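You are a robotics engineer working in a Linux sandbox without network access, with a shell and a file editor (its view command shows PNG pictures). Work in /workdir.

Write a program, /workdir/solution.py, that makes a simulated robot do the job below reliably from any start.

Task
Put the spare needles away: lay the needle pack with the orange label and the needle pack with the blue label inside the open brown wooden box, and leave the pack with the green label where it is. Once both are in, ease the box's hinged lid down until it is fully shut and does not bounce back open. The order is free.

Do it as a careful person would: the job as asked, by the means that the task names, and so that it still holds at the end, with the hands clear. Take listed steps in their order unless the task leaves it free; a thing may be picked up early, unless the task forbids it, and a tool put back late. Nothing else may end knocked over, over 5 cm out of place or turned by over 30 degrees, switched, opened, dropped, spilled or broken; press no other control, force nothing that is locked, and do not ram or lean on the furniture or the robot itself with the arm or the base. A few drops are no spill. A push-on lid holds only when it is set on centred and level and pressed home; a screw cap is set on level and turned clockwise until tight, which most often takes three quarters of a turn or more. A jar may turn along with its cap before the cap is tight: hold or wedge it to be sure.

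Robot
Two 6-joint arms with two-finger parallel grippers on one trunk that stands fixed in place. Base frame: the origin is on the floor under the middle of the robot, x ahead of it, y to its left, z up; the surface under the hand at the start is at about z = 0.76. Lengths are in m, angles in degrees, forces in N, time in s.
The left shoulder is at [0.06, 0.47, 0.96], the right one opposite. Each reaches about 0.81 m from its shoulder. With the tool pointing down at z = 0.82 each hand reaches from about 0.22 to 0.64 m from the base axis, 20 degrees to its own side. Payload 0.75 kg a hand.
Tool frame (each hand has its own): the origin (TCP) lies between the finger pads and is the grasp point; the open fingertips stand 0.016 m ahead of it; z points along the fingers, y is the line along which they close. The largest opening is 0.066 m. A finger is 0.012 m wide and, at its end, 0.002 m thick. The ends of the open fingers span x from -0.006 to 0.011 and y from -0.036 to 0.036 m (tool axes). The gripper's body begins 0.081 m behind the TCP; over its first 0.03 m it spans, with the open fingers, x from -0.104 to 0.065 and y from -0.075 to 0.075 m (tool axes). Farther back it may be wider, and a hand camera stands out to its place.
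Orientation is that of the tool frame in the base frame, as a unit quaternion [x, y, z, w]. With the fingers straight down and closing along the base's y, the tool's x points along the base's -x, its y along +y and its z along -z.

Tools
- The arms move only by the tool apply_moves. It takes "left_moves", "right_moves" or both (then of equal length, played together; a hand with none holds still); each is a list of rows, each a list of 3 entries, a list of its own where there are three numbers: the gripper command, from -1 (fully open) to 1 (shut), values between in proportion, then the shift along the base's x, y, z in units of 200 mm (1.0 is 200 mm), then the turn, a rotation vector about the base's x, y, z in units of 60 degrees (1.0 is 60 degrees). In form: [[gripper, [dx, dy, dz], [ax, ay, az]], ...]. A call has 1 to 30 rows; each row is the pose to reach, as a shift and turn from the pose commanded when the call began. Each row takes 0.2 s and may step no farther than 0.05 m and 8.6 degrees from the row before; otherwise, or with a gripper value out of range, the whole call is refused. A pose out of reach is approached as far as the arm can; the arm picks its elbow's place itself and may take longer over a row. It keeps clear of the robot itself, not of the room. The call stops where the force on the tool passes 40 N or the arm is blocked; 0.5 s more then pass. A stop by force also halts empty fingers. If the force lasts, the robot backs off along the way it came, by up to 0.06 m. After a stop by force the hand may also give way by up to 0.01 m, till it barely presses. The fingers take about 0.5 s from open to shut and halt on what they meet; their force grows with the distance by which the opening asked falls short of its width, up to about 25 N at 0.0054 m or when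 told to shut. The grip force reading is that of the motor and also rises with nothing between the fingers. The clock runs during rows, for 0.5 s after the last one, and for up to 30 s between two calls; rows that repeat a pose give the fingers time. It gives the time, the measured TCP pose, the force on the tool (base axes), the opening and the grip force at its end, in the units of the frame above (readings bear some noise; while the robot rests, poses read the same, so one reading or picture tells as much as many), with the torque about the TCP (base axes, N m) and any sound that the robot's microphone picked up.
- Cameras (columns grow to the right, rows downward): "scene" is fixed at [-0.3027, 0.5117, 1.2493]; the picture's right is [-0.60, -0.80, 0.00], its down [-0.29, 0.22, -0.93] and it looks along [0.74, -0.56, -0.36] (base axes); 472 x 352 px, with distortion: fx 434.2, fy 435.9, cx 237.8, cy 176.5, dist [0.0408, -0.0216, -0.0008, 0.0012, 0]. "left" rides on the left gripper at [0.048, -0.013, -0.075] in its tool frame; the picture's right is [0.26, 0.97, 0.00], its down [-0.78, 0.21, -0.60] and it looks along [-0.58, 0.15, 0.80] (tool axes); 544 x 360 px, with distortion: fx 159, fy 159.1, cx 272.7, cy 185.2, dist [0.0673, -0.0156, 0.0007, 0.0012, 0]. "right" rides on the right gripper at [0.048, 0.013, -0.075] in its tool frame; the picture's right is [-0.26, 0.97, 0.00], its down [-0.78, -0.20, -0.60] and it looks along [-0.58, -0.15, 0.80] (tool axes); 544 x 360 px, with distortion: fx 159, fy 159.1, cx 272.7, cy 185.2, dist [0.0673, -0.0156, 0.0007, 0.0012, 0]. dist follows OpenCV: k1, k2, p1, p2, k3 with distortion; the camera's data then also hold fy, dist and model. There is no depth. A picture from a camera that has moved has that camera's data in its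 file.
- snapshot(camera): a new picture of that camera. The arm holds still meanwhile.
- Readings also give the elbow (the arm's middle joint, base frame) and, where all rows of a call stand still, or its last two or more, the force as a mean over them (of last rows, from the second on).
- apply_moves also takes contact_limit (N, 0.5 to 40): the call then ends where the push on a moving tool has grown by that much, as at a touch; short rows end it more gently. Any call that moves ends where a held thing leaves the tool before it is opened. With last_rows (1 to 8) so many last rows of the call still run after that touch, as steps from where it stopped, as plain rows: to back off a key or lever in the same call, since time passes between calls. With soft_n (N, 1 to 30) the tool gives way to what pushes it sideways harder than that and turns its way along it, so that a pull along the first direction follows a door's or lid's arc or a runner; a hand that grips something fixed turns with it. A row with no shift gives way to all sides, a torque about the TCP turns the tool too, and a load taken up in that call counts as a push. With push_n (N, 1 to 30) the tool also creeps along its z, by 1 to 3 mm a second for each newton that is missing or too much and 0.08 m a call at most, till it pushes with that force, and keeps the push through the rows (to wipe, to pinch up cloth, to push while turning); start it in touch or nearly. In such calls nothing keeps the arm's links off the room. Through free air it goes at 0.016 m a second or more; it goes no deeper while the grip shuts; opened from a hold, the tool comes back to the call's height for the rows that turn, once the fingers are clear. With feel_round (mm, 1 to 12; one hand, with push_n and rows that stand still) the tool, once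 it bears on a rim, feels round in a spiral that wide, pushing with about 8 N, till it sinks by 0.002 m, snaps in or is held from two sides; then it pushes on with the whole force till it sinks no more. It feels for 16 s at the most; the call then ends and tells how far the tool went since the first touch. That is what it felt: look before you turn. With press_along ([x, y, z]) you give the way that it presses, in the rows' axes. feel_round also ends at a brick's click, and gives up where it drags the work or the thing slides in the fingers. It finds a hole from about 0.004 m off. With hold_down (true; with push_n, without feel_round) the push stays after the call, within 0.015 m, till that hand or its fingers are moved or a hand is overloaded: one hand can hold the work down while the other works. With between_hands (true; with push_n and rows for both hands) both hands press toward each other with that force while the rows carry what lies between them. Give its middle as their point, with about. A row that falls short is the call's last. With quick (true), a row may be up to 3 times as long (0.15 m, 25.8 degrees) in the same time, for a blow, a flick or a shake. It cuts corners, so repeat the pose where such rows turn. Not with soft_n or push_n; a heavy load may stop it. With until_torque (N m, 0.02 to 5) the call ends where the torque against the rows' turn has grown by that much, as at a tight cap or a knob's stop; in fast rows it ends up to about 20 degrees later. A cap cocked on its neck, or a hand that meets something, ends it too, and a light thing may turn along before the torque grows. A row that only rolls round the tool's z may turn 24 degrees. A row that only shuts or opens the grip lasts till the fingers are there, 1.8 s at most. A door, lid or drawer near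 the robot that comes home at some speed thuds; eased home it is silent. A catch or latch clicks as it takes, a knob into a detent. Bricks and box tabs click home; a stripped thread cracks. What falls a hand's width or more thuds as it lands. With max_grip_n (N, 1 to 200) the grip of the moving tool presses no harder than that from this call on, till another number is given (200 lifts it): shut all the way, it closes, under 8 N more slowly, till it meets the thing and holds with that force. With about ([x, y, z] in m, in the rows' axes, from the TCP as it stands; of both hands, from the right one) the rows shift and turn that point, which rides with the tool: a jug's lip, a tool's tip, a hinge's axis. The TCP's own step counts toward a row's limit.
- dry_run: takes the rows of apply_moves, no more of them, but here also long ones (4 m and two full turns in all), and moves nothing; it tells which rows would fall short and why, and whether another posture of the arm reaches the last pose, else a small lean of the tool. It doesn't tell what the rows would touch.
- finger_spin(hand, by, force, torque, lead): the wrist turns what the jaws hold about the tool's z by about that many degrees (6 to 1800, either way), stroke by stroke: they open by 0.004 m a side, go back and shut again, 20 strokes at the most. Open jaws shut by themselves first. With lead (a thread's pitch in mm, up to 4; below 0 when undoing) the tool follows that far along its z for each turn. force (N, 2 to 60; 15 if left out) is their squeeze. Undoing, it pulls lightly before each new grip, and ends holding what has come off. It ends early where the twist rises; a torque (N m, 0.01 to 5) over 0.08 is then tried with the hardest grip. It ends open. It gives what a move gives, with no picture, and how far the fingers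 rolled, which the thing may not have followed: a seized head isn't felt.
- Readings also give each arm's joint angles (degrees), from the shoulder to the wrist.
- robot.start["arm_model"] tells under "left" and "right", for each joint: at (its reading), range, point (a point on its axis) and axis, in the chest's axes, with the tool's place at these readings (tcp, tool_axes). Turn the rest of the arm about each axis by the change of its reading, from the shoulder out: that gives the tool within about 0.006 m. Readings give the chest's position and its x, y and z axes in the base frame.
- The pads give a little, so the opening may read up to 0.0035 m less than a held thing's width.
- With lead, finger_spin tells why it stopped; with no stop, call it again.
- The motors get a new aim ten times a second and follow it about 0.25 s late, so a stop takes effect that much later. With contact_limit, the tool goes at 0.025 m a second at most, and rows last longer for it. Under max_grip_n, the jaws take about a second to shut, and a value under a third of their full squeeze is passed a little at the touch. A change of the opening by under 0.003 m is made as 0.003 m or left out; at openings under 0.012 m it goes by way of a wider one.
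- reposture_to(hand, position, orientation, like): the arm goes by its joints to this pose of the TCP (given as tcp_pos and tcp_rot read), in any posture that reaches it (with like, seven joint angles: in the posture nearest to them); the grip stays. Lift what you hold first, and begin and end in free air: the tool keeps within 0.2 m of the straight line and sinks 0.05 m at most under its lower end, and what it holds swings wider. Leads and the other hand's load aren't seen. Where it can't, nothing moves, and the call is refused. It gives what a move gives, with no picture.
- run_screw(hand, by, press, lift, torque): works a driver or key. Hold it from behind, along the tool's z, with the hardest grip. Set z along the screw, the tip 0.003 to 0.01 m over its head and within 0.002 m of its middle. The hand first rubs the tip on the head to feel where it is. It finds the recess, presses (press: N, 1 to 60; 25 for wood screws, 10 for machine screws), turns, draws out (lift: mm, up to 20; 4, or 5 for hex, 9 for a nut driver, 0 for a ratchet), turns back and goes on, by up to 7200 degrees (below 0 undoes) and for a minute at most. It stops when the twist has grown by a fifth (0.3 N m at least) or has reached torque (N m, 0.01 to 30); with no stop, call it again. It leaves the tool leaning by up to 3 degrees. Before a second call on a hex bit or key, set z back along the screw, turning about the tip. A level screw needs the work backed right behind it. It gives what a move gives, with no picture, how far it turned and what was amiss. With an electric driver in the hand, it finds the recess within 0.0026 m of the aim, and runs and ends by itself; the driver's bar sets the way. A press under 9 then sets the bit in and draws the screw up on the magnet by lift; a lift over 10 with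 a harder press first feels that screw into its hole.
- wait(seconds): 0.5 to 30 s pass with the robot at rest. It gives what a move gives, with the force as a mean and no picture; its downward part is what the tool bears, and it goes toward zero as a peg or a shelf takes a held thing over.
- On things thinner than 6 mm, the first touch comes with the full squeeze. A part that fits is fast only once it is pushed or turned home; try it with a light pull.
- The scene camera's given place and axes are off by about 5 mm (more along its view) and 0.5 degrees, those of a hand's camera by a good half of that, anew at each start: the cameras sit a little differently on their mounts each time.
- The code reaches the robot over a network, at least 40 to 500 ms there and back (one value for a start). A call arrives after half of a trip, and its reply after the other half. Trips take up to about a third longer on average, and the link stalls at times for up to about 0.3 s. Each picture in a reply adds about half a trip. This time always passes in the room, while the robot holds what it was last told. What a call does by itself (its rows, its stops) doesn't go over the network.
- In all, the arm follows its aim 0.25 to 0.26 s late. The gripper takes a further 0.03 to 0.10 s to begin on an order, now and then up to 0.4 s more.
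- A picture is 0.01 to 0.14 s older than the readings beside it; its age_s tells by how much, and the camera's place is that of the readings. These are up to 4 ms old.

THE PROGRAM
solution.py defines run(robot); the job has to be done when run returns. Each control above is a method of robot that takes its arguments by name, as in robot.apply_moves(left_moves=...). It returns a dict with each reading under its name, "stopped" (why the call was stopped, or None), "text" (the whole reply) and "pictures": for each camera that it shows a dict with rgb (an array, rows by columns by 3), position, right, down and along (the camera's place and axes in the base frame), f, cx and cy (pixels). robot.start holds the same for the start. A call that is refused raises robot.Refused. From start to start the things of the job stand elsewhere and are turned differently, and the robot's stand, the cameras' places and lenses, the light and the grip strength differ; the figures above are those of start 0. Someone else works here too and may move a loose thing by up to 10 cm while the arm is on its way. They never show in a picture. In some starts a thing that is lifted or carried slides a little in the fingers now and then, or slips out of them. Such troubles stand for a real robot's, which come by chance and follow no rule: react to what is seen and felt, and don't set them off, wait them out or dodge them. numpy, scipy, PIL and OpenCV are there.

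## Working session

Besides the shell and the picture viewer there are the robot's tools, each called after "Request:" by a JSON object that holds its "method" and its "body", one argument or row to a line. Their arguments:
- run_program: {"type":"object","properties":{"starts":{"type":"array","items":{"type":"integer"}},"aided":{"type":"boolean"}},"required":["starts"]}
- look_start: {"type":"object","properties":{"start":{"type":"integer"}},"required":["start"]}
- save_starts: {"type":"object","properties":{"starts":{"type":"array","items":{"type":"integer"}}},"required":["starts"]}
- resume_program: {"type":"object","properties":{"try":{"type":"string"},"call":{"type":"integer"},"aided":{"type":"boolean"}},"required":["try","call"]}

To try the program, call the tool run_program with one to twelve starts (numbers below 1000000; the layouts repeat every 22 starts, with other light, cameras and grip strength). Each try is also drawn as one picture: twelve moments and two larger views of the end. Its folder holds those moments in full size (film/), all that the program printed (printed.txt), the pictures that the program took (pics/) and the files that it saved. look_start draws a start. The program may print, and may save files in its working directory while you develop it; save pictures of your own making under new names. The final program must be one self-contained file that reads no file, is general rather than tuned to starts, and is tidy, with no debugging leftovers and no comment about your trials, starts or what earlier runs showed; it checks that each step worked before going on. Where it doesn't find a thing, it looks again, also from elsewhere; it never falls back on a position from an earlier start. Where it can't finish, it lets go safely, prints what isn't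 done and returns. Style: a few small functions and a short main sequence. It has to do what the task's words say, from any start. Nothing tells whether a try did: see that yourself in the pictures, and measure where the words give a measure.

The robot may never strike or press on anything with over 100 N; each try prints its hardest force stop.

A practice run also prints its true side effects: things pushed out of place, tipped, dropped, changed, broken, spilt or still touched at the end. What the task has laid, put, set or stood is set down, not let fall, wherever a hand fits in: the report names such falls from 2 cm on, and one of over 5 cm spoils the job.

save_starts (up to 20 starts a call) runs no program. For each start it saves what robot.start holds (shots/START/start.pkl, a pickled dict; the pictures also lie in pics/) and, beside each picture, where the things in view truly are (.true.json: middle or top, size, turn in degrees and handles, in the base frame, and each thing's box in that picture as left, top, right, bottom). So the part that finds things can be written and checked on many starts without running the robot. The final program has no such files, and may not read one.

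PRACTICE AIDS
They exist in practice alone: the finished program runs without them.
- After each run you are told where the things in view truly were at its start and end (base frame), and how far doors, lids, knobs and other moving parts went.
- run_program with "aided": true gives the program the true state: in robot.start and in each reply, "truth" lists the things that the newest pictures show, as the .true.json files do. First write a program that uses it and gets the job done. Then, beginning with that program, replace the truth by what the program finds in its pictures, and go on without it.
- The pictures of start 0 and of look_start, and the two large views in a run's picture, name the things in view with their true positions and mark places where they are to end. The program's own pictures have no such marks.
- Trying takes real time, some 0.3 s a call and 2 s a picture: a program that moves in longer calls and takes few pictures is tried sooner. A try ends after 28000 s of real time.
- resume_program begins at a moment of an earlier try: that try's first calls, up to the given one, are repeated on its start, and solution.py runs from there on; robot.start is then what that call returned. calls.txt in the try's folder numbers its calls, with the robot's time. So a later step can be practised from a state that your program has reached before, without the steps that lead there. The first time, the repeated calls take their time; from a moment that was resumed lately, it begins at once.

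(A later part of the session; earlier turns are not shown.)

View /workdir/dev/a.png

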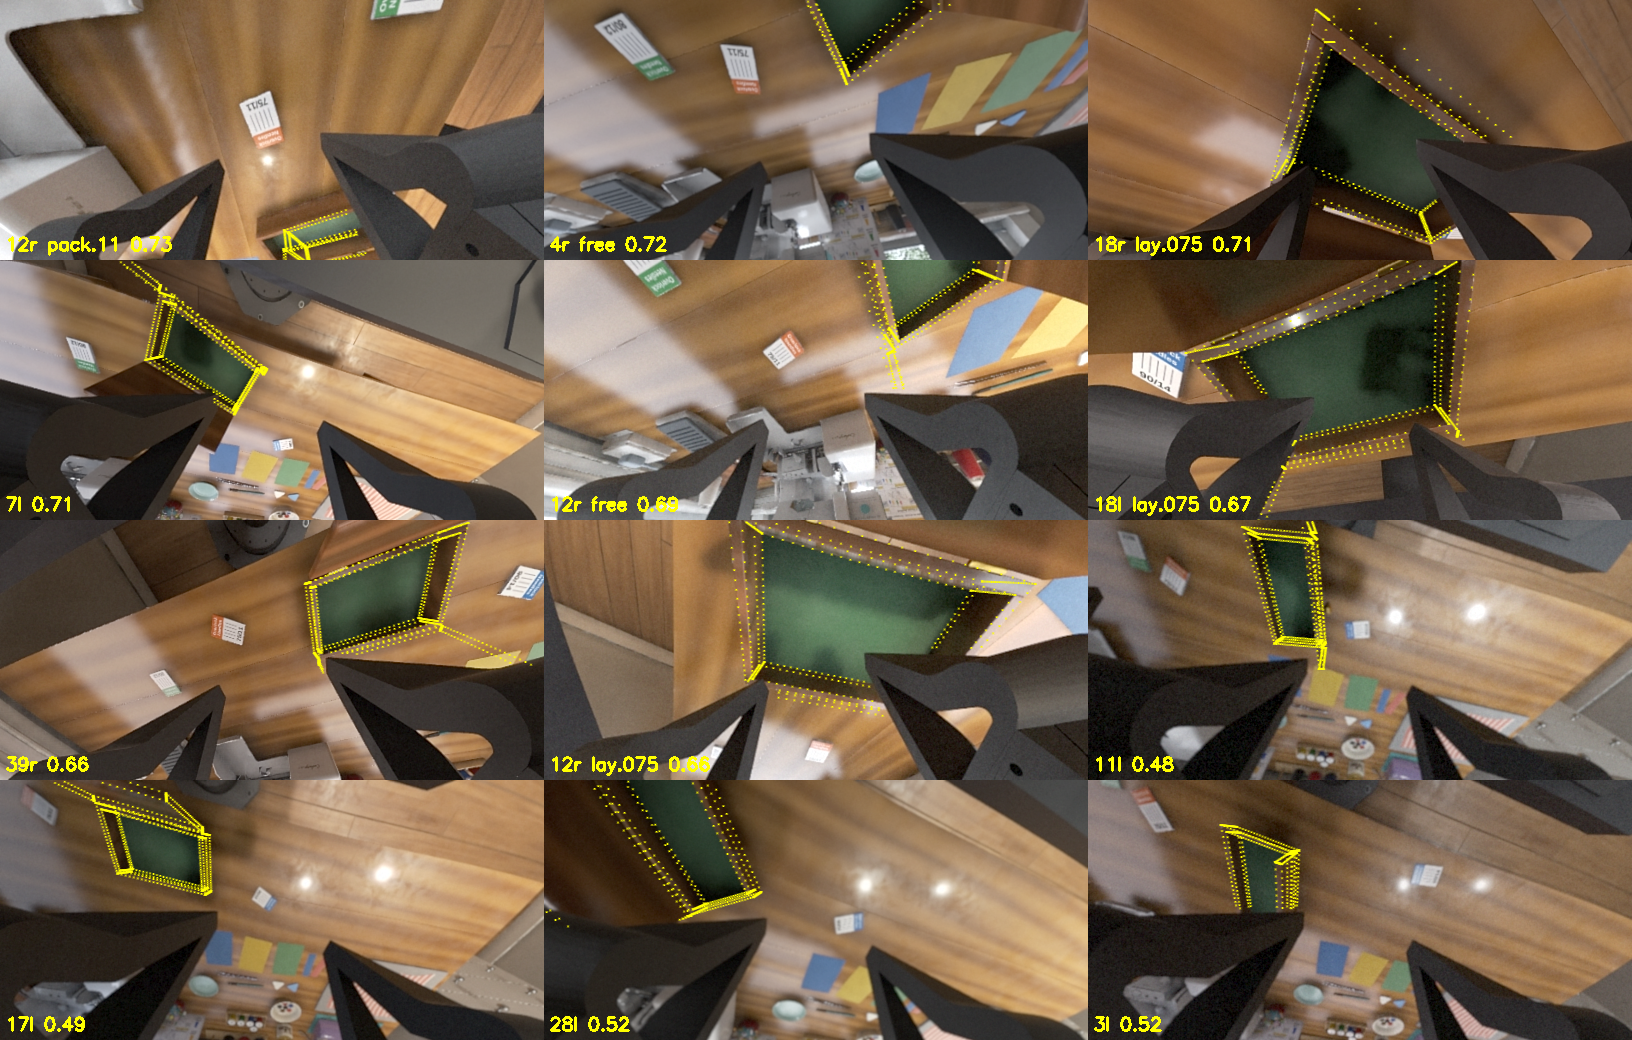

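```bash
cd /workdir; ls; ls dev; wc -l dev/main.py; cat dev/main.py
```

```text
dev
pics
runs
shots
solution.py
start0
a.png
b.png
base.py
collect.py
core0.py
data.py
err.py
feas.py
find.py
fr.py
fz.py
geo.py
grip.py
kin.py
m_left0.png
m_right0.png
m_scene0.png
m_scene1.png
main.py
mont.py
mpics.py
ov.py
rows.pkl
summ.py
t1.py
track.py
v1.py
v10.py
v2.py
v3.py
v4.py
v5.py
v6.py
v7.py
v8.py
v9.py
vis0.py
514 dev/main.py
"""Lay the orange and the blue needle pack in the wooden box, then ease its lid shut.

The hand cameras find each thing by its colours and then fit its outline. The same fits
also tell how far the arms' joints truly stand from their readings.
Lengths are in metres, angles in degrees; a pose is a 4 x 4 matrix in the base frame.
"""
import cv2
import numpy as np
from numpy.linalg import inv, norm
from scipy.ndimage import gaussian_filter1d
from scipy.spatial.transform import Rotation

TABLE = 0.76
PACK = np.array([0.018, 0.028, 0.003])    # half sizes; the label is at the +y end
BOX = np.array([0.09, 0.055, 0.0225])     # half sizes; the hinge is on the +y side
HOLLOW = np.array([0.0835, 0.048, 0.01925])
FELT = 0.0065                             # height of the box's floor
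KNOB = (0, -0.1013, 0.0217)               # from the hinge, with the lid shut
WIDE = 0.066                              # the largest opening
TOO_HARD = 20                             # plans that cost this much cannot be carried out
# How each label differs from the pack's white, in the terms of shades().
LABELS = {"orange": (-0.66, 0.63, 0.41), "blue": (-0.78, -0.41, -0.48), "green": (-0.77, -0.48, 0.43)}


class Unfinished(Exception):
    """A step could not be done."""


# ---------------------------------------------------------------- geometry

def frame(x=0.0, y=0.0, z=0.0, **turns):
    """A shift followed by turns rx, ry, rz in the order given; arrays give many poses."""
    x, y, z, *angles = np.broadcast_arrays(x, y, z, *turns.values())
    pose = np.zeros(x.shape + (4, 4)) + np.eye(4)
    for name, angle in zip(turns, np.radians(angles)):
        j, k = {"rx": (1, 2), "ry": (2, 0), "rz": (0, 1)}[name]
        turn = np.zeros_like(pose) + np.eye(4)
        turn[..., j, j] = turn[..., k, k] = np.cos(angle)
        turn[..., k, j], turn[..., j, k] = np.sin(angle), -np.sin(angle)
        pose = pose @ turn
    pose[..., :3, 3] = np.stack([x, y, z], -1)
    return pose


DOWN = frame(ry=180)
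TIPS = frame(0.004, 0, 0.016)             # between the fingertips, in the tool frame


def pose_of(position, rotation):
    pose = frame(*position)
    pose[:3, :3] = rotation.as_matrix()
    return pose


def carry(pose, points):
    return np.asarray(points) @ np.swapaxes(pose[..., :3, :3], -1, -2) + pose[..., None, :3, 3]


def grid(*axes):
    return [axis.ravel() for axis in np.meshgrid(*axes, indexing="ij")]


def optimise(cost, mean, spread, rounds=8, count=600):
    """The parameters of lowest cost, and that cost, by differential evolution."""
    random = np.random.default_rng(0)
    tries = np.vstack([mean, mean + random.normal(size=(4 * count, len(mean))) * spread])
    for _ in range(rounds):
        costs = cost(tries)
        elite = tries[np.argsort(costs)[:count // 15]]
        a, b, c = elite[random.integers(len(elite), size=(3, count))]
        tries = np.vstack([elite, a + random.uniform(0.1, 0.8, (count, 1)) * (b - c)])
    return elite[0], costs.min()


# ---------------------------------------------------------------- shapes: a block is (pose, half sizes)

def corners(pose, half):
    return carry(pose, np.transpose(grid([-1, 1], [-1, 1], [-1, 1])) * half)


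def edges(pose, half):
    return corners(pose, half)[[(i, i + bit) for i in range(8) for bit in (1, 2, 4) if not i & bit]]


def hinge(box, angle):
    return box @ frame(0, 0.056, 0.045, rx=-angle)


def box_blocks(box, angle):
    """The four walls, the lid and its knob."""
    middle, wall, lid = (BOX + HOLLOW) / 2, (BOX - HOLLOW) / 2, hinge(box, angle)
    return ([(box @ frame(side * middle[0], 0, BOX[2]), (wall[0], BOX[1], BOX[2])) for side in (-1, 1)]
            + [(box @ frame(0, side * middle[1], BOX[2]), (BOX[0], wall[1], BOX[2])) for side in (-1, 1)]
            + [(lid @ frame(0, -0.0607, 0.0043), (0.091, 0.0595, 0.0036)), (lid @ frame(*KNOB), (0.007, 0.007, 0.004))])


def box_edges(box, angle):
    return np.vstack([edges(box @ frame(z=BOX[2] + 0.0015), BOX - (0, 0, 0.0015)),
                      edges(box @ frame(z=FELT + HOLLOW[2]), HOLLOW), edges(*box_blocks(box, angle)[4])])


def pack_block(pack):
    return pack @ frame(z=PACK[2]), PACK


def pack_edges(pack):
    label_border = [(side * PACK[0], 0.0085, 2 * PACK[2]) for side in (-1, 1)]
    return np.vstack([edges(*pack_block(pack)), [carry(pack, label_border)]])


def finger_edges(gap):
    """The fingers' outlines as their own camera sees them, in the tool frame."""
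    finger = np.array([(0.0181, 0.0093, -0.02), (0.0102, -0.001, 0.0135), (-0.0011, 0, 0.0162), (-0.0074, 0, -0.02)])
    finger[:, 1] += gap / 2
    return np.array([line[i:i + 2] for line in (finger[::-1] * (1, -1, 1), finger) for i in range(3)])


def hand_balls(gap):
    """Rows of x, y, z and radius that cover housing, camera, wrist, rail and fingers."""
    rows = [[(-0.05, 0, -0.112, 0.028), (-0.08, 0, -0.112, 0.03), (0.045, 0, -0.085, 0.02)],
            np.linspace((0, 0, -0.12, 0.035), (0, 0, -0.21, 0.035), 4)]
    for side in (-1, 1):
        x = 0.0025 + side * 0.017
        rows.append(np.linspace((x, -0.06, -0.088, 0.016), (x, 0.06, -0.088, 0.016), 6))
        rows += [np.linspace((0.004 + rim * 0.003, side * (gap / 2 + 0.001), 0.0135, 0.0025),
                             (0.0025 + rim * 0.019, side * (gap / 2 + 0.0105), -0.056, 0.0115), 7) for rim in (-1, 1)]
    return np.vstack(rows)


def distance(points, blocks):
    least = np.ones(points.shape[:-1])
    for pose, half in blocks:
        beyond = np.abs((points - pose[:3, 3]) @ pose[:3, :3]) - half
        least = np.minimum(least, norm(beyond.clip(0), axis=-1) + beyond.max(-1).clip(None, 0))
    return least


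def hidden(eye, points, blocks):
    """Whether a block stands between the eye and each point."""
    hit = np.zeros(points.shape[:-1], bool)
    for pose, half in blocks:
        start, rays = (eye - pose[:3, 3]) @ pose[:3, :3], (points - eye) @ pose[:3, :3] + 1e-9
        faces = (np.multiply.outer([-1, 1], np.subtract(half, 0.0004)) - start) / rays[..., None, :]
        hit |= faces.min(-2).max(-1).clip(0) < faces.max(-2).min(-1).clip(None, 1)
    return hit


# ---------------------------------------------------------------- seeing

def shades(rgb):
    """Log brightness, red over green, and green over blue."""
    return np.log(rgb.clip(0) + 8) @ np.float32([[1 / 3, 1, 0], [1 / 3, -1, 1], [1 / 3, 0, -1]])


class Picture:
    """A hand camera's picture. Points are given to it in the tool frame."""

    def __init__(self, shot, arm):
        self.rgb, self.shot, self.gap = shot["rgb"].astype(np.float32), shot, arm.gap()
        self.load = [pack_block(arm.load)] if arm.load is not None else []
        axes = Rotation.from_matrix(np.transpose([shot["right"], shot["down"], shot["along"]]))
        self.mount = inv(arm.read()) @ pose_of(shot["position"], axes)

    def pixels(self, points):
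        points = carry(inv(self.mount), points)
        flat = points[..., :2] / points[..., 2:].clip(1e-3)
        square = (flat ** 2).sum(-1, keepdims=True).clip(0, 4.5)
        k1, k2, p1, p2, _ = self.shot["dist"]
        skew = 2 * (flat @ [[p2], [p1]]).clip(-0.01, 0.01)
        bent = flat * (1 + k1 * square + k2 * square ** 2 + skew) + square * (p2, p1)
        return bent * (self.shot["f"], self.shot["fy"]) + (self.shot["cx"], self.shot["cy"])

    def colours(self, pixels):
        table = np.float32(pixels).reshape(-1, pixels.shape[-2], 2)
        found = cv2.remap(self.rgb, table, None, cv2.INTER_CUBIC, borderMode=cv2.BORDER_REPLICATE)
        return found.reshape(pixels.shape[:-1] + (3,))

    def shows(self, points):
        """Whether each point is in the picture, and not behind the fingers or what they hold."""
        eye, pixels = self.mount[:3, 3], self.pixels(points)
        normals = np.cross(*np.swapaxes(finger_edges(self.gap) - eye, 0, 1))
        rays = (points - eye) / norm(points - eye, axis=-1, keepdims=True)
        within = rays @ (normals / norm(normals, axis=1, keepdims=True)).T < 0.02
        framed = ((pixels > 1) & (pixels < np.array(self.rgb.shape[1::-1]) - 2)).all(-1)
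        return framed & ~within[..., :3].all(-1) & ~within[..., 3:].all(-1) & ~hidden(eye, points, self.load)

    def plan_view(self, tool, centre, height, reach, cell):
        """A level plane around the centre: its points, their shades and whether they show."""
        steps = np.arange(-reach, reach, cell)
        x, y = np.meshgrid(centre[0] + steps, centre[1] + steps)
        points = np.dstack([x, y, np.full_like(x, height)])
        local = carry(inv(tool), points)
        return points, shades(cv2.GaussianBlur(self.colours(self.pixels(local)), (0, 0), 1.2)), self.shows(local)


def pack_likeness(patches, tint):
    """From 0 to 1. The patches are the white, the label, three beside the white, three beside the label."""
    means = patches.mean(2)
    white, label = means[:, 0], means[:, 1]
    depth = (label - white) @ tint
    cues = np.c_[(white[:, None] - means[:, 2:5]) @ (1, -0.5, -0.5) / 0.35,
                 norm(label[:, None] - means[:, 5:], axis=-1) / 0.3, depth / 0.25]
    off_tint = (label - white - np.outer(depth, tint)) / (0.1 + 0.5 * np.abs(depth[:, None]))
    flaws = np.c_[off_tint / (0.6, 0.35, 0.35), (white[:, 1:] - (0.04, 0.01)) / 0.18,
                  (patches[:, :2].std(2) / (0.6, 0.2, 0.2)).reshape(-1, 6)]
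    return np.tanh(cues.clip(0)).prod(1) * np.exp(-(flaws ** 2).sum(1))


def spot_packs(picture, tool, centre, reach):
    """Rough places of what looks like a pack, as (likeness, colour, (x, y, yaw)), best first."""
    cell = 0.002
    points, flat, shown = picture.plan_view(tool, centre, TABLE + 2 * PACK[2], reach, cell)
    white = flat[..., 0] - np.abs(flat[..., 1:]).sum(-1)
    blobs = cv2.GaussianBlur(white, (0, 0), 5) - cv2.GaussianBlur(white, (0, 0), 12)
    peaks = (blobs == cv2.dilate(blobs, np.ones((13, 13)))) & (blobs > 0.04) & (white > 3.8)
    areas = [(0, -10, 12, 12), (0, 18, 12, 4), (-25, -10, 2, 12), (25, -10, 2, 12), (0, -35, 12, 2),
             (-25, 18, 2, 5), (25, 18, 2, 5), (0, 35, 12, 2)]
    probes = [(x + i * w, y + j * h, 0) for x, y, w, h in areas for i in (-1, 0, 1) for j in (-1, 0, 1)]
    dx, dy, yaw = grid(np.linspace(-0.009, 0.009, 7), np.linspace(-0.009, 0.009, 7), np.arange(0, 360, 10))
    poses = frame(dx, dy, rz=yaw) @ frame(y=0.008)
    probes = carry(poses, np.array(probes) / 1000)[..., :2] / cell
    found = []
    for row, column in np.argwhere(peaks & (cv2.erode(np.uint8(shown), np.ones((11, 11))) > 0)):
        patches = cv2.remap(flat, np.float32(probes + (column, row)), None, cv2.INTER_LINEAR).reshape(-1, 8, 9, 3)
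        scores = {colour: pack_likeness(patches, tint) for colour, tint in LABELS.items()}
        colour = max(scores, key=lambda name: scores[name].max())
        best = scores[colour].argmax()
        found.append((scores[colour][best], colour, (*(points[row, column] + poses[best, :3, 3])[:2], yaw[best])))
    return sorted(found, reverse=True)


def spot_boxes(picture, tool, centre, reach):
    """Rough places (x, y, yaw) at which the box would show the green that is seen."""
    points, flat, shown = picture.plan_view(tool, centre, TABLE + FELT, reach, 0.004)
    green = shown & (flat[..., 1] < -0.12) & (flat[..., 2] > -0.03) & (flat[..., 0] < 4.7)
    _, _, sizes, middles = cv2.connectedComponentsWithStats(np.uint8(green))
    eye, found = (tool @ picture.mount)[:3, 3], []
    for column, row in np.int32(middles[1:][sizes[1:, cv2.CC_STAT_AREA] > 120]):
        middle = points[row, column]
        near = shown & (norm(points - middle, axis=-1) < 0.12)
        floor, votes = points[near][::3], np.where(green[near][::3], 1.0, -0.5)
        rim = floor + (eye - floor) * 2 * HOLLOW[2] / (eye - middle)[2]

        def cost(tries):
            into = inv(frame(tries[:, 0], tries[:, 1], TABLE, rz=tries[:, 2]))
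            low, high = carry(into, floor), carry(into, rim)
            through = (np.maximum(np.abs(low), np.abs(high))[..., :2] < HOLLOW[:2]).all(-1)
            past_lid = low[..., 1] + 4 * (high - low)[..., 1] < 0.077
            return -((through & past_lid) @ votes)

        x, y, yaw = optimise(cost, (*middle[:2], 0), (0.02, 0.02, 180), 6, 240)[0]
        found += [(x, y, yaw), (x, y, yaw + 180)]
    return found


def fit_edges(picture, outline, visible, mean, covariance, reach, dark_inside=False):
    """Move the state until the segments outline(state) lie on edges in the picture.

    Searches about `reach` pixels. Gives the state, its covariance and the edges' mean strength.
    """
    def beads(z):
        segments = outline(mean + root @ z)
        return np.linspace(segments[:, 0], segments[:, 1], 18, axis=1)[:, 1:-1]

    root, z, steps = np.linalg.cholesky(covariance), np.zeros(len(mean)), np.arange(-40, 40.1, 0.5)
    for blur in (0.3 * reach, 0.15 * reach + 0.4, 0.7, 0.4):
        pixels = picture.pixels(beads(z))
        along = np.gradient(pixels, axis=1)
        spacing = norm(along, axis=-1) + 1e-9
        normals = along[..., ::-1] * (1, -1) / spacing[..., None]
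        used = visible(mean + root @ z, beads(z))
        weights = np.minimum(spacing[used] / 3, 2)
        if weights.sum() < 15:
            return mean, covariance, 0.0
        slopes = np.stack([((picture.pixels(beads(z + nudge)) - pixels) * normals).sum(-1)[used] * 100
                           for nudge in np.eye(len(z)) / 100], -1)
        strips = gaussian_filter1d(picture.colours(pixels[..., None, :] + steps[:, None] * normals[..., None, :]), 0.8, 1)[used]
        rise = 2 * gaussian_filter1d(strips, 1.2, 1, 1) / (gaussian_filter1d(strips.mean(-1, keepdims=True), 4, 1) + 10)
        rise = (-rise.sum(-1) / 3 ** 0.5).clip(0) if dark_inside else norm(rise, axis=-1)
        strength = gaussian_filter1d(rise / (2 * gaussian_filter1d(rise, 6, 1) + 0.12), 2 * blur, 1)
        _, gains, axes = np.linalg.svd(slopes / len(slopes) ** 0.5, full_matrices=False)
        axes = axes[:7]

        def response(shifts):
            at = (2 * (shifts @ slopes.T - steps[0])).clip(0, len(steps) - 1.001)
            rows, low = np.arange(len(slopes)), at.astype(int)
            return strength[rows, low] * (1 - at % 1) + strength[rows, low + 1] * (at % 1)

        shift = optimise(lambda tries: ((z + tries @ axes) ** 2).sum(1) / 2 - response(tries @ axes) @ weights,
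                         np.zeros(len(axes)), np.minimum(1, 2.5 * blur / (gains[:7] + 1e-9)))[0] @ axes
        z, support = z + shift, response(shift) * weights
    narrowed = inv(np.eye(len(z)) + (slopes.T * support) @ slopes / 4)
    return mean + root @ z, root @ narrowed @ root.T, support.sum() / weights.sum()


# ---------------------------------------------------------------- an arm

class Arm:
    """Kinematics and motion. Joint angles are the true ones: the readings plus `offsets`."""

    PLAY = np.array([0.17, 0.8, 0.54, 0.17, 0.25, 0.17])    # how far each joint trails its aim
    SAG = np.array([0, -1.05, -0.33, 0, 0.18, 0])
    LIMITS = np.array([[-100, -60, 24, -100, 15, -172], [100, 79, 150, 100, 122, 172]])

    def __init__(self, robot, side, offsets):
        model = robot.start["arm_model"][side]
        joints = np.array([*model["point"], model["tcp"]])[[1, 3, 5, -1]]
        self.robot, self.side, self.offsets, self.reading = robot, side, offsets, robot.start
        self.shoulder = joints[0] + robot.start["chest position"]
        self.upper, self.fore, self.hand = norm(np.diff(joints, axis=0), axis=1)
        self.rest = self.ik(frame(0.33, 0.9 * self.shoulder[1], TABLE + 0.29) @ DOWN)
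        self.trend = np.array([0, -1, -1, 0, 1, 0])         # the way each joint last moved
        self.opening, self.load, self.mounts = WIDE, None, []

    def read(self):
        return pose_of(self.reading[self.side + "_tcp_pos"], Rotation.from_quat(self.reading[self.side + "_tcp_rot"]))

    def gap(self):
        return self.reading[self.side + "_finger_gap"]

    def joints(self):
        return self.ik(self.read()) + self.offsets

    def tool(self):
        return self.fk(self.joints())

    def ik(self, tool):
        wrist = tool[..., :3, 3] - self.hand * tool[..., :3, 2] - self.shoulder
        span = norm(wrist, axis=-1)
        yaw, rise = np.degrees([np.arctan2(wrist[..., 1], wrist[..., 0]), np.arcsin(wrist[..., 2] / span)])
        a, b = (np.degrees(np.arccos(np.clip((u * u + span * span - v * v) / (2 * u * span), -1, 1)))
                for u, v in ((self.upper, self.fore), (self.fore, self.upper)))
        m = np.swapaxes(frame(rz=yaw, ry=b - rise), -1, -2) @ tool @ frame(ry=-90)
        turns = np.degrees([np.arctan2(m[..., 1, 0], -m[..., 2, 0]), np.arccos(m[..., 0, 0].clip(-1, 1)),
                            np.arctan2(m[..., 0, 1], m[..., 0, 2])])
        return np.stack([yaw, 90 - rise - a, a + b, *turns], -1)

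    def links(self, joints):
        q = np.moveaxis(joints, -1, 0)
        elbow = frame(*self.shoulder, rz=q[0], ry=q[1] - 90) @ frame(self.upper, ry=q[2])
        wrist = elbow @ frame(self.fore, rx=q[3], ry=q[4])
        return elbow, wrist, wrist @ frame(self.hand, rx=q[5], ry=90)

    def fk(self, joints):
        return self.links(joints)[2]

    def clearance(self, joints, gap, blocks, load=None):
        """The least distance of forearm, hand and load from the blocks."""
        elbow, wrist, tool = self.links(joints)
        balls = hand_balls(gap)
        if load is not None:
            balls = np.vstack([balls, np.c_[corners(*pack_block(load))[::2], np.zeros(4)]])
        forearm = np.linspace(elbow[..., :3, 3], wrist[..., :3, 3], 7, axis=-2)[..., 1:5, :]
        centres = np.concatenate([carry(tool, balls[:, :3]), forearm], -2)
        return (distance(centres, blocks) - np.r_[balls[:, 3], [0.035] * 4]).min(-1)

    def strain(self, joints):
        """A cost that sets in near the joints' limits."""
        spare = np.minimum(joints - self.LIMITS[0], self.LIMITS[1] - joints).min(-1)
        return (10 - spare).clip(0) / 5 + TOO_HARD * (spare < 0)

    def effort(self, tools, gap, blocks, load=None, margin=0.016):
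        """The cost of passing through the poses along the first axis."""
        joints = self.ik(tools)
        room = self.clearance(joints, gap, blocks, load) / margin
        return (self.strain(joints) + 4 * (1 - room).clip(0) + TOO_HARD * (room < 0.3)).max(0)

    def follow(self, goals, pace=1.0, **options):
        """Move through the postures, taking up the joints' play; False if the arm was stopped."""
        steps = [self.joints()]
        for goal in goals:
            tools = self.fk(np.linspace(steps[-1], goal, 9))
            length = norm(np.diff(tools[:, :3, 3], axis=0), axis=1).sum()
            turn = np.degrees(Rotation.from_matrix((tools[1:] @ inv(tools[:-1]))[:, :3, :3]).magnitude().sum())
            steps += list(np.linspace(steps[-1], goal, int(max(length / 0.024, turn / 4.5) / pace) + 2)[1:])
        steps.append(steps[-1])
        base = self.fk(steps[0] - self.offsets + self.SAG + self.PLAY * self.trend)
        for first in range(1, len(steps), 30):
            rows = []
            for before, step in zip(steps[first - 1:], steps[first:first + 30]):
                self.trend = np.clip(self.trend + (step - before) / 0.15, -1, 1)
                aim = self.fk(step - self.offsets + self.SAG + self.PLAY * self.trend)
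                turn = Rotation.from_matrix(aim[:3, :3] @ base[:3, :3].T).as_rotvec(degrees=True)
                rows.append([1 - 2 * self.opening / WIDE, list((aim - base)[:3, 3] / 0.2), list(turn / 60)])
            self.reading, base = self.robot.apply_moves(**{self.side + "_moves": rows}, **options), aim
            if self.reading["stopped"]:
                return False
        return True

    def slide(self, *tools, pace=0.5):
        """Go to the poses in short, nearly straight moves."""
        return self.follow([self.ik(tool) for tool in tools], pace)

    def travel(self, goal, blocks):
        """Go to a posture by way of two others that keep the hand clear of the blocks."""
        start, gap = self.joints(), max(self.gap(), self.opening)

        def stations(tries):
            vias = np.linspace(start, goal, 4)[1:3, None] + np.swapaxes(tries.reshape(-1, 2, 6), 0, 1)
            return np.concatenate([np.tile(start, (1, len(tries), 1)), vias, np.tile(goal, (1, len(tries), 1))])

        def cost(tries):
            ends = stations(tries)
            path = np.concatenate([np.linspace(a, b, 8)[1:] for a, b in zip(ends, ends[1:])])[:-1]
            short = (0.04 - self.clearance(path, gap, blocks, self.load)).clip(0) / 0.01
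            return (short ** 2).mean(0) + (short ** 2).max(0) + self.strain(ends[1:3]).max(0) + norm(tries, axis=1) / 40

        detour = np.zeros(12)
        if cost(detour[None])[0] > 0:
            detour = optimise(cost, detour, np.tile((6, 10, 12, 8, 12, 15), 2), 6, 150)[0]
        return self.follow(stations(detour[None])[1:, 0])

    def grip(self, opening, force=200):
        self.opening = opening
        rows = [[1 - 2 * opening / WIDE, [0, 0, 0], [0, 0, 0]]] * 3
        self.reading = self.robot.apply_moves(**{self.side + "_moves": rows}, max_grip_n=force)

    def picture(self):
        """A new picture; the fingers in it tell where the camera truly sits on the hand."""
        picture = Picture(self.robot.snapshot(camera=self.side)["pictures"][self.side], self)
        if picture.gap > 0.05 and self.load is None:
            def nudge(state):
                return pose_of(state[:3], Rotation.from_rotvec(state[3:], degrees=True))

            state, _, strength = fit_edges(
                picture, lambda state: carry(nudge(state), finger_edges(picture.gap)),
                lambda state, points: np.ones(points.shape[:-1], bool),
                np.zeros(6), np.diag([0.003, 0.003, 0.004, 0.3, 0.3, 0.3]) ** 2, 10, dark_inside=True)
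            self.mounts.append((strength, *state))
            self.slip = inv(nudge(np.median(sorted(self.mounts)[len(self.mounts) // 2:], 0)[1:]))
        picture.mount = self.slip @ picture.mount
        return picture


# ---------------------------------------------------------------- what is known of the table

class World:
    """One estimate of both arms' joint offsets and of each thing's x, y, yaw (and the lid's angle)."""

    PARTS = {"left": slice(0, 6), "right": slice(6, 12), "box": slice(12, 15), "lid": slice(15, 16),
             "orange": slice(16, 19), "blue": slice(19, 22), "green": slice(22, 25)}
    DRIFT = np.array([0.15, 0.2, 0.2, 0.35, 0.35, 0.3])     # of the offsets, from picture to picture

    def __init__(self, robot):
        self.state = np.zeros(25)
        self.state[self.PARTS["lid"]] = 100
        self.covariance = np.diag([1, 1, 1.5, 3, 2.5, 3] * 2 + [1, 1, 1, 0.3] + [1] * 9) ** 2
        self.arms = [Arm(robot, side, self.state[self.PARTS[side]]) for side in ("left", "right")]
        self.known, self.stowed = set(), {}                 # stowed: pack poses in the box's frame

    def pose(self, name, state=None):
        x, y, yaw = (self.state if state is None else state)[self.PARTS[name]]
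        pose = frame(x, y, TABLE, rz=yaw)
        return pose @ frame(z=FELT) if name != "box" and self.in_box(pose) else pose

    def lid(self, state=None):
        return (self.state if state is None else state)[self.PARTS["lid"]][0]

    def in_box(self, pose):
        return "box" in self.known and (np.abs(inv(self.pose("box")) @ pose[:, 3])[:2] < HOLLOW[:2]).all()

    def blocks(self):
        return box_blocks(self.pose("box"), self.lid()) if "box" in self.known else []

    def other_packs(self, colour):
        return [pack_block(self.pose("box") @ self.stowed[name] if name in self.stowed else self.pose(name))
                for name in self.known - {"box", colour}]

    def afresh(self, name, values, doubt):
        """The estimate with one part of it replaced by a rough guess."""
        state, covariance, part = self.state.copy(), self.covariance.copy(), self.PARTS[name]
        state[part], covariance[part], covariance[:, part] = values, 0, 0
        covariance[part, part] = np.diag(doubt) ** 2
        return state, covariance

    def fit(self, arm, picture, name, state, covariance, reach):
        read = arm.ik(arm.read())

        def to_tool(state):
            return inv(arm.fk(read + state[self.PARTS[arm.side]]))

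        def outline(state):
            pose = to_tool(state) @ self.pose(name, state)
            return box_edges(pose, self.lid(state)) if name == "box" else pack_edges(pose)

        def visible(state, points):
            blocks = [] if name == "box" else [pack_block(to_tool(state) @ self.pose(name, state))]
            if "box" in self.known | {name}:
                blocks += box_blocks(to_tool(state) @ self.pose("box", state), self.lid(state))
            return picture.shows(points) & ~hidden(picture.mount[:3, 3], points, blocks)

        return fit_edges(picture, outline, visible, state, covariance, reach)

    def look(self, arm, names, centre, reach=0.18, likeness=0.1):
        """Take a picture, update the named things that it shows near the centre, and return those."""
        picture, part, seen = arm.picture(), self.PARTS[arm.side], set()
        self.covariance[part, part] += np.diag(self.DRIFT ** 2)
        for name in names:
            fits = []
            if name == "box":
                if name in self.known:
                    fits.append(self.fit(arm, picture, name, self.state, self.covariance, 10))
                guesses = [] if fits and fits[0][2] > 0.6 else spot_boxes(picture, arm.tool(), centre, reach)
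            else:
                guesses = [place for score, colour, place in spot_packs(picture, arm.tool(), centre, reach)
                           if colour == name and score > likeness][:1]
            fits += [self.fit(arm, picture, name, *self.afresh(name, place, (0.03, 0.03, 15)), 6 if name == "box" else 3)
                     for place in guesses]
            state, covariance, strength = max(fits, key=lambda fit: fit[2], default=(None, None, 0))
            if strength > 0.48:
                self.state[:], self.covariance = state, covariance
                self.known.add(name)
                seen.add(name)
        return seen
```

```bash
cd /workdir; cat dev/core0.py; cat dev/t1.py; cat dev/data.py
```

```text
import numpy as np, cv2, pickle
from scipy.spatial.transform import Rotation
TABLE = 0.76
TIP = 0.016
def frame(x=0.0, y=0.0, z=0.0, **turns):
    x, y, z, *angles = np.broadcast_arrays(x, y, z, *turns.values())
    pose = np.zeros(x.shape + (4, 4)) + np.eye(4)
    for name, angle in zip(turns, angles):
        i = "xyz".index(name[1]); j, k = (i + 1) % 3, (i + 2) % 3
        turn = np.zeros_like(pose) + np.eye(4)
        turn[..., j, j] = turn[..., k, k] = np.cos(np.radians(angle))
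        turn[..., k, j] = np.sin(np.radians(angle)); turn[..., j, k] = -turn[..., k, j]
        pose = pose @ turn
    pose[..., :3, 3] = np.stack([x, y, z], -1)
    return pose
def carry(pose, points):
    return np.asarray(points) @ np.swapaxes(pose[..., :3, :3], -1, -2) + pose[..., None, :3, 3]
def grid(*axes):
    return [a.ravel() for a in np.meshgrid(*axes, indexing="ij")]
def beads(a, b, n): return np.linspace(a, b, n)
DOWN = frame(ry=180)
def hand_balls(gap):
    parts = [beads([-.05, 0, -.112, .028], [-.08, 0, -.112, .03], 2), [[.045, 0, -.085, .02]], beads([0, 0, -.12, .035], [0, 0, -.21, .035], 4)]
    for s in (-1, 1):
        y = gap / 2
        parts += [beads([.0025 + s * .017, -.06, -.088, .016], [.0025 + s * .017, .06, -.088, .016], 7)]
        for t in (-1, 0, 1):
            parts += [beads([.0025 + t * .002, s * (y + .001), .0135, .0025], [.0025 + t * .021, s * (y + .0105), -.056, .0115], 8)]
    return np.vstack(parts)
def lid_frame(angle): return frame(0, .056, .045, rx=-np.asarray(angle))
def box_solids(box, lid=100):
    s = [(box @ frame(sg * .085, 0, .0225), (.005, .055, .0225)) for sg in (-1, 1)]
    s += [(box @ frame(0, sg * .05, .0225), (.09, .005, .0225)) for sg in (-1, 1)]
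    s += [(box @ lid_frame(lid) @ frame(0, -.06, .004), (.09, .06, .004)), (box @ lid_frame(lid) @ frame(0, -.1013, .017), (.008, .008, .009))]
    return s
def distance(balls, radii, solids):
    least = np.full(balls.shape[:-2], 1.0)
    for pose, half in solids:
        out = np.abs((balls - pose[:3, 3]) @ pose[:3, :3]) - half
        d = np.linalg.norm(np.maximum(out, 0), axis=-1) + np.minimum(out.max(-1), 0) - radii
        least = np.minimum(least, d.min(-1))
    return least
PLAY = np.array([.2, .7, .45, .1, .2, .1])
class Arm:
    def __init__(s, robot, side):
        m = robot.start["arm_model"][side]; pts = np.array(m["point"])
        s.robot, s.side, s.reading = robot, side, robot.start
        s.shoulder = pts[1] + robot.start["chest position"]
        s.upper, s.fore, s.hand = np.linalg.norm(np.diff([pts[1], pts[3], pts[5], m["tcp"]], axis=0), axis=1)
        s.slack = np.zeros(6); s.grip = -1.0
    def read(s):
        T = frame(*s.reading[s.side + "_tcp_pos"]); T[:3, :3] = Rotation.from_quat(s.reading[s.side + "_tcp_rot"]).as_matrix(); return T
    def ik(s, T):
        w = T[..., :3, 3] - s.hand * T[..., :3, 2] - s.shoulder
        d = np.linalg.norm(w, axis=-1); yaw = np.degrees(np.arctan2(w[..., 1], w[..., 0])); rise = np.degrees(np.arcsin(w[..., 2] / d))
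        a, b = (np.degrees(np.arccos(np.clip((u * u + d * d - v * v) / (2 * u * d), -1, 1))) for u, v in ((s.upper, s.fore), (s.fore, s.upper)))
        M = np.swapaxes(frame(rz=yaw, ry=b - rise), -1, -2) @ T @ frame(ry=-90)
        wrist = np.degrees([np.arctan2(M[..., 1, 0], -M[..., 2, 0]), np.arccos(np.clip(M[..., 0, 0], -1, 1)), np.arctan2(M[..., 0, 1], M[..., 0, 2])])
        return np.stack([yaw, 90 - rise - a, a + b, *wrist], -1)
    def links(s, q):
        q = np.moveaxis(q, -1, 0)
        elbow = frame(*s.shoulder, rz=q[0], ry=q[1] - 90) @ frame(s.upper, ry=q[2])
        wrist = elbow @ frame(s.fore, rx=q[3], ry=q[4])
        return elbow, wrist, wrist @ frame(s.hand, rx=q[5], ry=90)
    def fk(s, q): return s.links(q)[2]
    def spare(s, q):
        return np.minimum(q - [-100, -60, 22, -100, 15, -172], [100, 79, 150, 100, 122, 172] - q).min(-1)
    def clearance(s, q, gap, solids):
        elbow, wrist, T = s.links(q); b = hand_balls(gap)
        fore = np.stack([elbow[..., :3, 3] * t + wrist[..., :3, 3] * (1 - t) for t in (.1, .2, .3, .4, .5, .65)], -2)
        return distance(np.concatenate([carry(T, b[:, :3]), fore], -2), np.r_[b[:, 3], [.035] * 6], solids)
    def now(s): return s.ik(s.read())
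    def follow(s, path, pace=1.0, hold=1, **opt):
        q = s.now(); steps = []
        for goal in path:
            Ts = s.fk(np.linspace(q, goal, 9))
            length = np.linalg.norm(np.diff(Ts[:, :3, 3], axis=0), axis=1).sum()
            turn = np.degrees(Rotation.from_matrix(Ts[1:, :3, :3] @ Ts[:-1, :3, :3].swapaxes(1, 2)).magnitude().sum())
            n = int(np.ceil(max(length / .026, turn / 5, .1) / pace))
            steps += list(np.linspace(q, goal, n + 1)[1:]); q = goal
        steps += [q] * hold
        for i in range(0, len(steps), 28):
            q = s.now(); base = s.fk(q + PLAY * s.slack); slack = s.slack; rows = []
            for goal in steps[i:i + 28]:
                slack = np.clip(slack + (goal - q) / .15, -1, 1); q = goal
                aim = s.fk(q + PLAY * slack)
                rows.append([s.grip, list((aim - base)[:3, 3] / .2), list(Rotation.from_matrix(aim[:3, :3] @ base[:3, :3].T).as_rotvec(degrees=True) / 60)])
            s.reading = s.robot.apply_moves(**{s.side + "_moves": rows}, **opt)
            s.slack = np.clip(slack + (q - s.now()) / PLAY, -1, 1)
            if s.reading["stopped"]: return False
        return True
    def route(s, goal, gap, solids, margin=.025):
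        rng = np.random.default_rng(0); start = s.now()
        mid = s.fk(start + (goal - start) * rng.uniform(0, 1, (400, 1)))
        via = frame(*rng.normal([0, 0, .07], [.05, .05, .06], (400, 3)).T) @ mid @ frame(rx=rng.normal(0, 12, 400), ry=rng.normal(0, 12, 400))
        via = np.vstack([(start + goal) / 2, s.ik(via)]); via = via[s.spare(via) > min(0, s.spare(start), s.spare(goal)) - .01]
        qs = np.concatenate([np.linspace(start, via, 12, axis=1)[:, 1:], np.linspace(via, goal, 12, axis=1)[:, 1:]], 1)
        c = np.minimum(s.clearance(qs, gap, solids), margin)
        P = s.fk(qs)[..., :3, 3]
        cost = np.linalg.norm(np.diff(P, axis=1), axis=-1).sum(1) - 30 * c.min(1) - 30 * c.mean(1) + .0005 * np.abs(np.diff(qs, axis=1)).sum((1, 2))
        i = cost.argmin(); return [via[i], goal], c[i].min()
def grasps(pack):
    yaw, pitch = grid([90, -90, 0, 180], np.arange(-40, 41, 10))
    return pack @ frame(rz=yaw, ry=pitch) @ DOWN @ frame(-.0025, 0, -TIP), np.abs(pitch) / 30 + 2 * (yaw % 180 == 0)
def lays(box):
    x, y, yaw, pitch, roll = grid([-.03, .03], [-.008, 0], np.arange(0, 360, 15), np.arange(-30, 31, 10), [-15, -8, 0, 8, 15])
    return box @ frame(x, y, .006, rz=yaw, rx=roll, ry=pitch) @ DOWN @ frame(-.0025, 0, -TIP), np.abs(pitch) / 30 + np.abs(roll) / 12
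def swings(box, angles):
    flip, skew, a, b = (v[:, None] for v in grid([0, 180], np.arange(-45, 46, 15), np.arange(0, 51, 10), np.arange(-30, 41, 10)))
    share = angles / 100
    lean = a * share + b * (1 - share) - angles
    T = box @ lid_frame(angles) @ frame(0, -.1013, .0217) @ frame(rz=90 + skew, ry=lean) @ frame(rz=flip + 180) @ DOWN @ frame(-.0025, 0, -.008)
    return T, (np.abs(skew) / 30 + np.abs(a - 30) / 40 + np.abs(b) / 30 + flip / 180)[:, 0], (flip, skew, a, b)
import sys, time, itertools, pickle
import main as S, numpy as np, cv2, data, geo
from main import *
from multiprocessing import Pool
np.set_printoptions(precision=2,suppress=True,linewidth=220)
ST=pickle.load(open('shots/0/start.pkl','rb'))
class Fake:
    def __init__(s,L): s.start=dict(L['reading'],arm_model=ST['arm_model']); s.L=L
    def snapshot(s,camera): return dict(pictures={camera:s.L['pic']})
def overlay(pic,E,col=(0,255,255),im=None,sc=1):
    if im is None: im=cv2.resize((255*(pic.rgb[:,:,::-1]/255.)**.7).astype(np.uint8),None,fx=sc,fy=sc,interpolation=cv2.INTER_CUBIC)
    P=np.linspace(E[:,0],E[:,1],24,axis=1).reshape(-1,3)
    for u in (pic.pixels(P)[pic.shows(P)]+.5)*sc-.5: cv2.circle(im,tuple(np.int32(u*16)),6,col,-1,cv2.LINE_AA,4)
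    return im
ALL=list(itertools.chain(data.starts(),data.logs()))
def one(i):
    cv2.setNumThreads(0); L=ALL[i]; W=World(Fake(L)); A=W.arms[L['side']=='right']; pic=A.picture(); tr=L['truth']['box']; out=[]
    for g in spot_boxes(pic,A.tool(),(.4,0) if L['s']%22!=5 else (.5,-.4),.45):
        x,P,q=W.fit(A,pic,'box',*W.afresh('box',g,(.03,.03,15)),6); e=x[12:15]-tr; e[2]=(e[2]+180)%360-180
        out.append((q,norm(e[:2])<.04 and abs(e[2])<9,e,i,x))
    return out
if __name__=='__main__':
    t0=time.time(); R=Pool(2).map(one,range(len(ALL))); print(time.time()-t0)
    good=[max(r for r in [(o[0],o[3]) for o in x if o[1]]) for x in R if any(o[1] for o in x)]
    print('n',len(R),'with guesses',sum(map(bool,R)),'good',len(good),np.percentile([g[0] for g in good],[0,5,25,50,90]))
    bad=sorted([o for x in R for o in x if not o[1]],key=lambda o:-o[0]); print('bad',len(bad),np.percentile([b[0] for b in bad],[50,90,99,100]))
    ims=[]
    for o in bad[:8]+sorted([o for x in R for o in x if o[1]],key=lambda o:o[0])[:4]:
        L=ALL[o[3]]; W=World(Fake(L)); A=W.arms[L['side']=='right']; pic=A.picture(); W.state[:]=o[4]
        print(L['name'],round(o[0],2),o[2],[round(float(k[0]),2) for k in R[o[3]] if k[1]])
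        im=overlay(pic,box_edges(inv(A.tool())@W.pose('box'),W.lid())); cv2.putText(im,f"{L['name']} {o[0]:.2f}",(5,250),0,.6,(0,255,255),2); ims.append(im[:260])
    cv2.imwrite('dev/a.png',geo.grid(ims,3))
import pickle, numpy as np, glob, geo
from core0 import frame, TABLE
def things(truth):
    out={}
    b=[t for t in truth if t['name']=='needle box' and 'centre' in t]
    if b: out['box']=np.array([*b[0]['centre'][:2],b[0]['yaw']])
    P=sorted([t for t in truth if t['name']=='needle pack'],key=lambda t:t['centre'][1])
    if len(P)==3:
        for n,t in zip(('green','orange','blue'),P): out[n]=np.array([*t['centre'][:2],t['yaw']])
    return out
def layout(s):
    s%=22; th=geo.truth_of(s)+(geo.truth_of(s+22) if s<18 else [])
    return things(list({(t['name'],tuple(np.round(t.get('centre',t.get('top')),2))):t for t in th}.values()))
def starts():
    for s in range(40):
        st=pickle.load(open(f'shots/{s}/start.pkl','rb'))
        for side in('left','right'): yield dict(name=f'{s}{side[0]}',s=s,side=side,pic=st['pictures'][side],reading=st,truth=layout(s),tag='start')
def logs():
    for s in (0,4,12,18):
        D=pickle.load(open(f'runs/007_start{s}/log.pkl','rb'))
        for L in D['log']: yield dict(L,name=f"{s}{L['side'][0]} {L['tag']}",s=s,truth=things(D['truth']))
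if __name__=='__main__':
    for s in range(22): print(s,{k:list(map(float,v)) for k,v in layout(s).items()})
```

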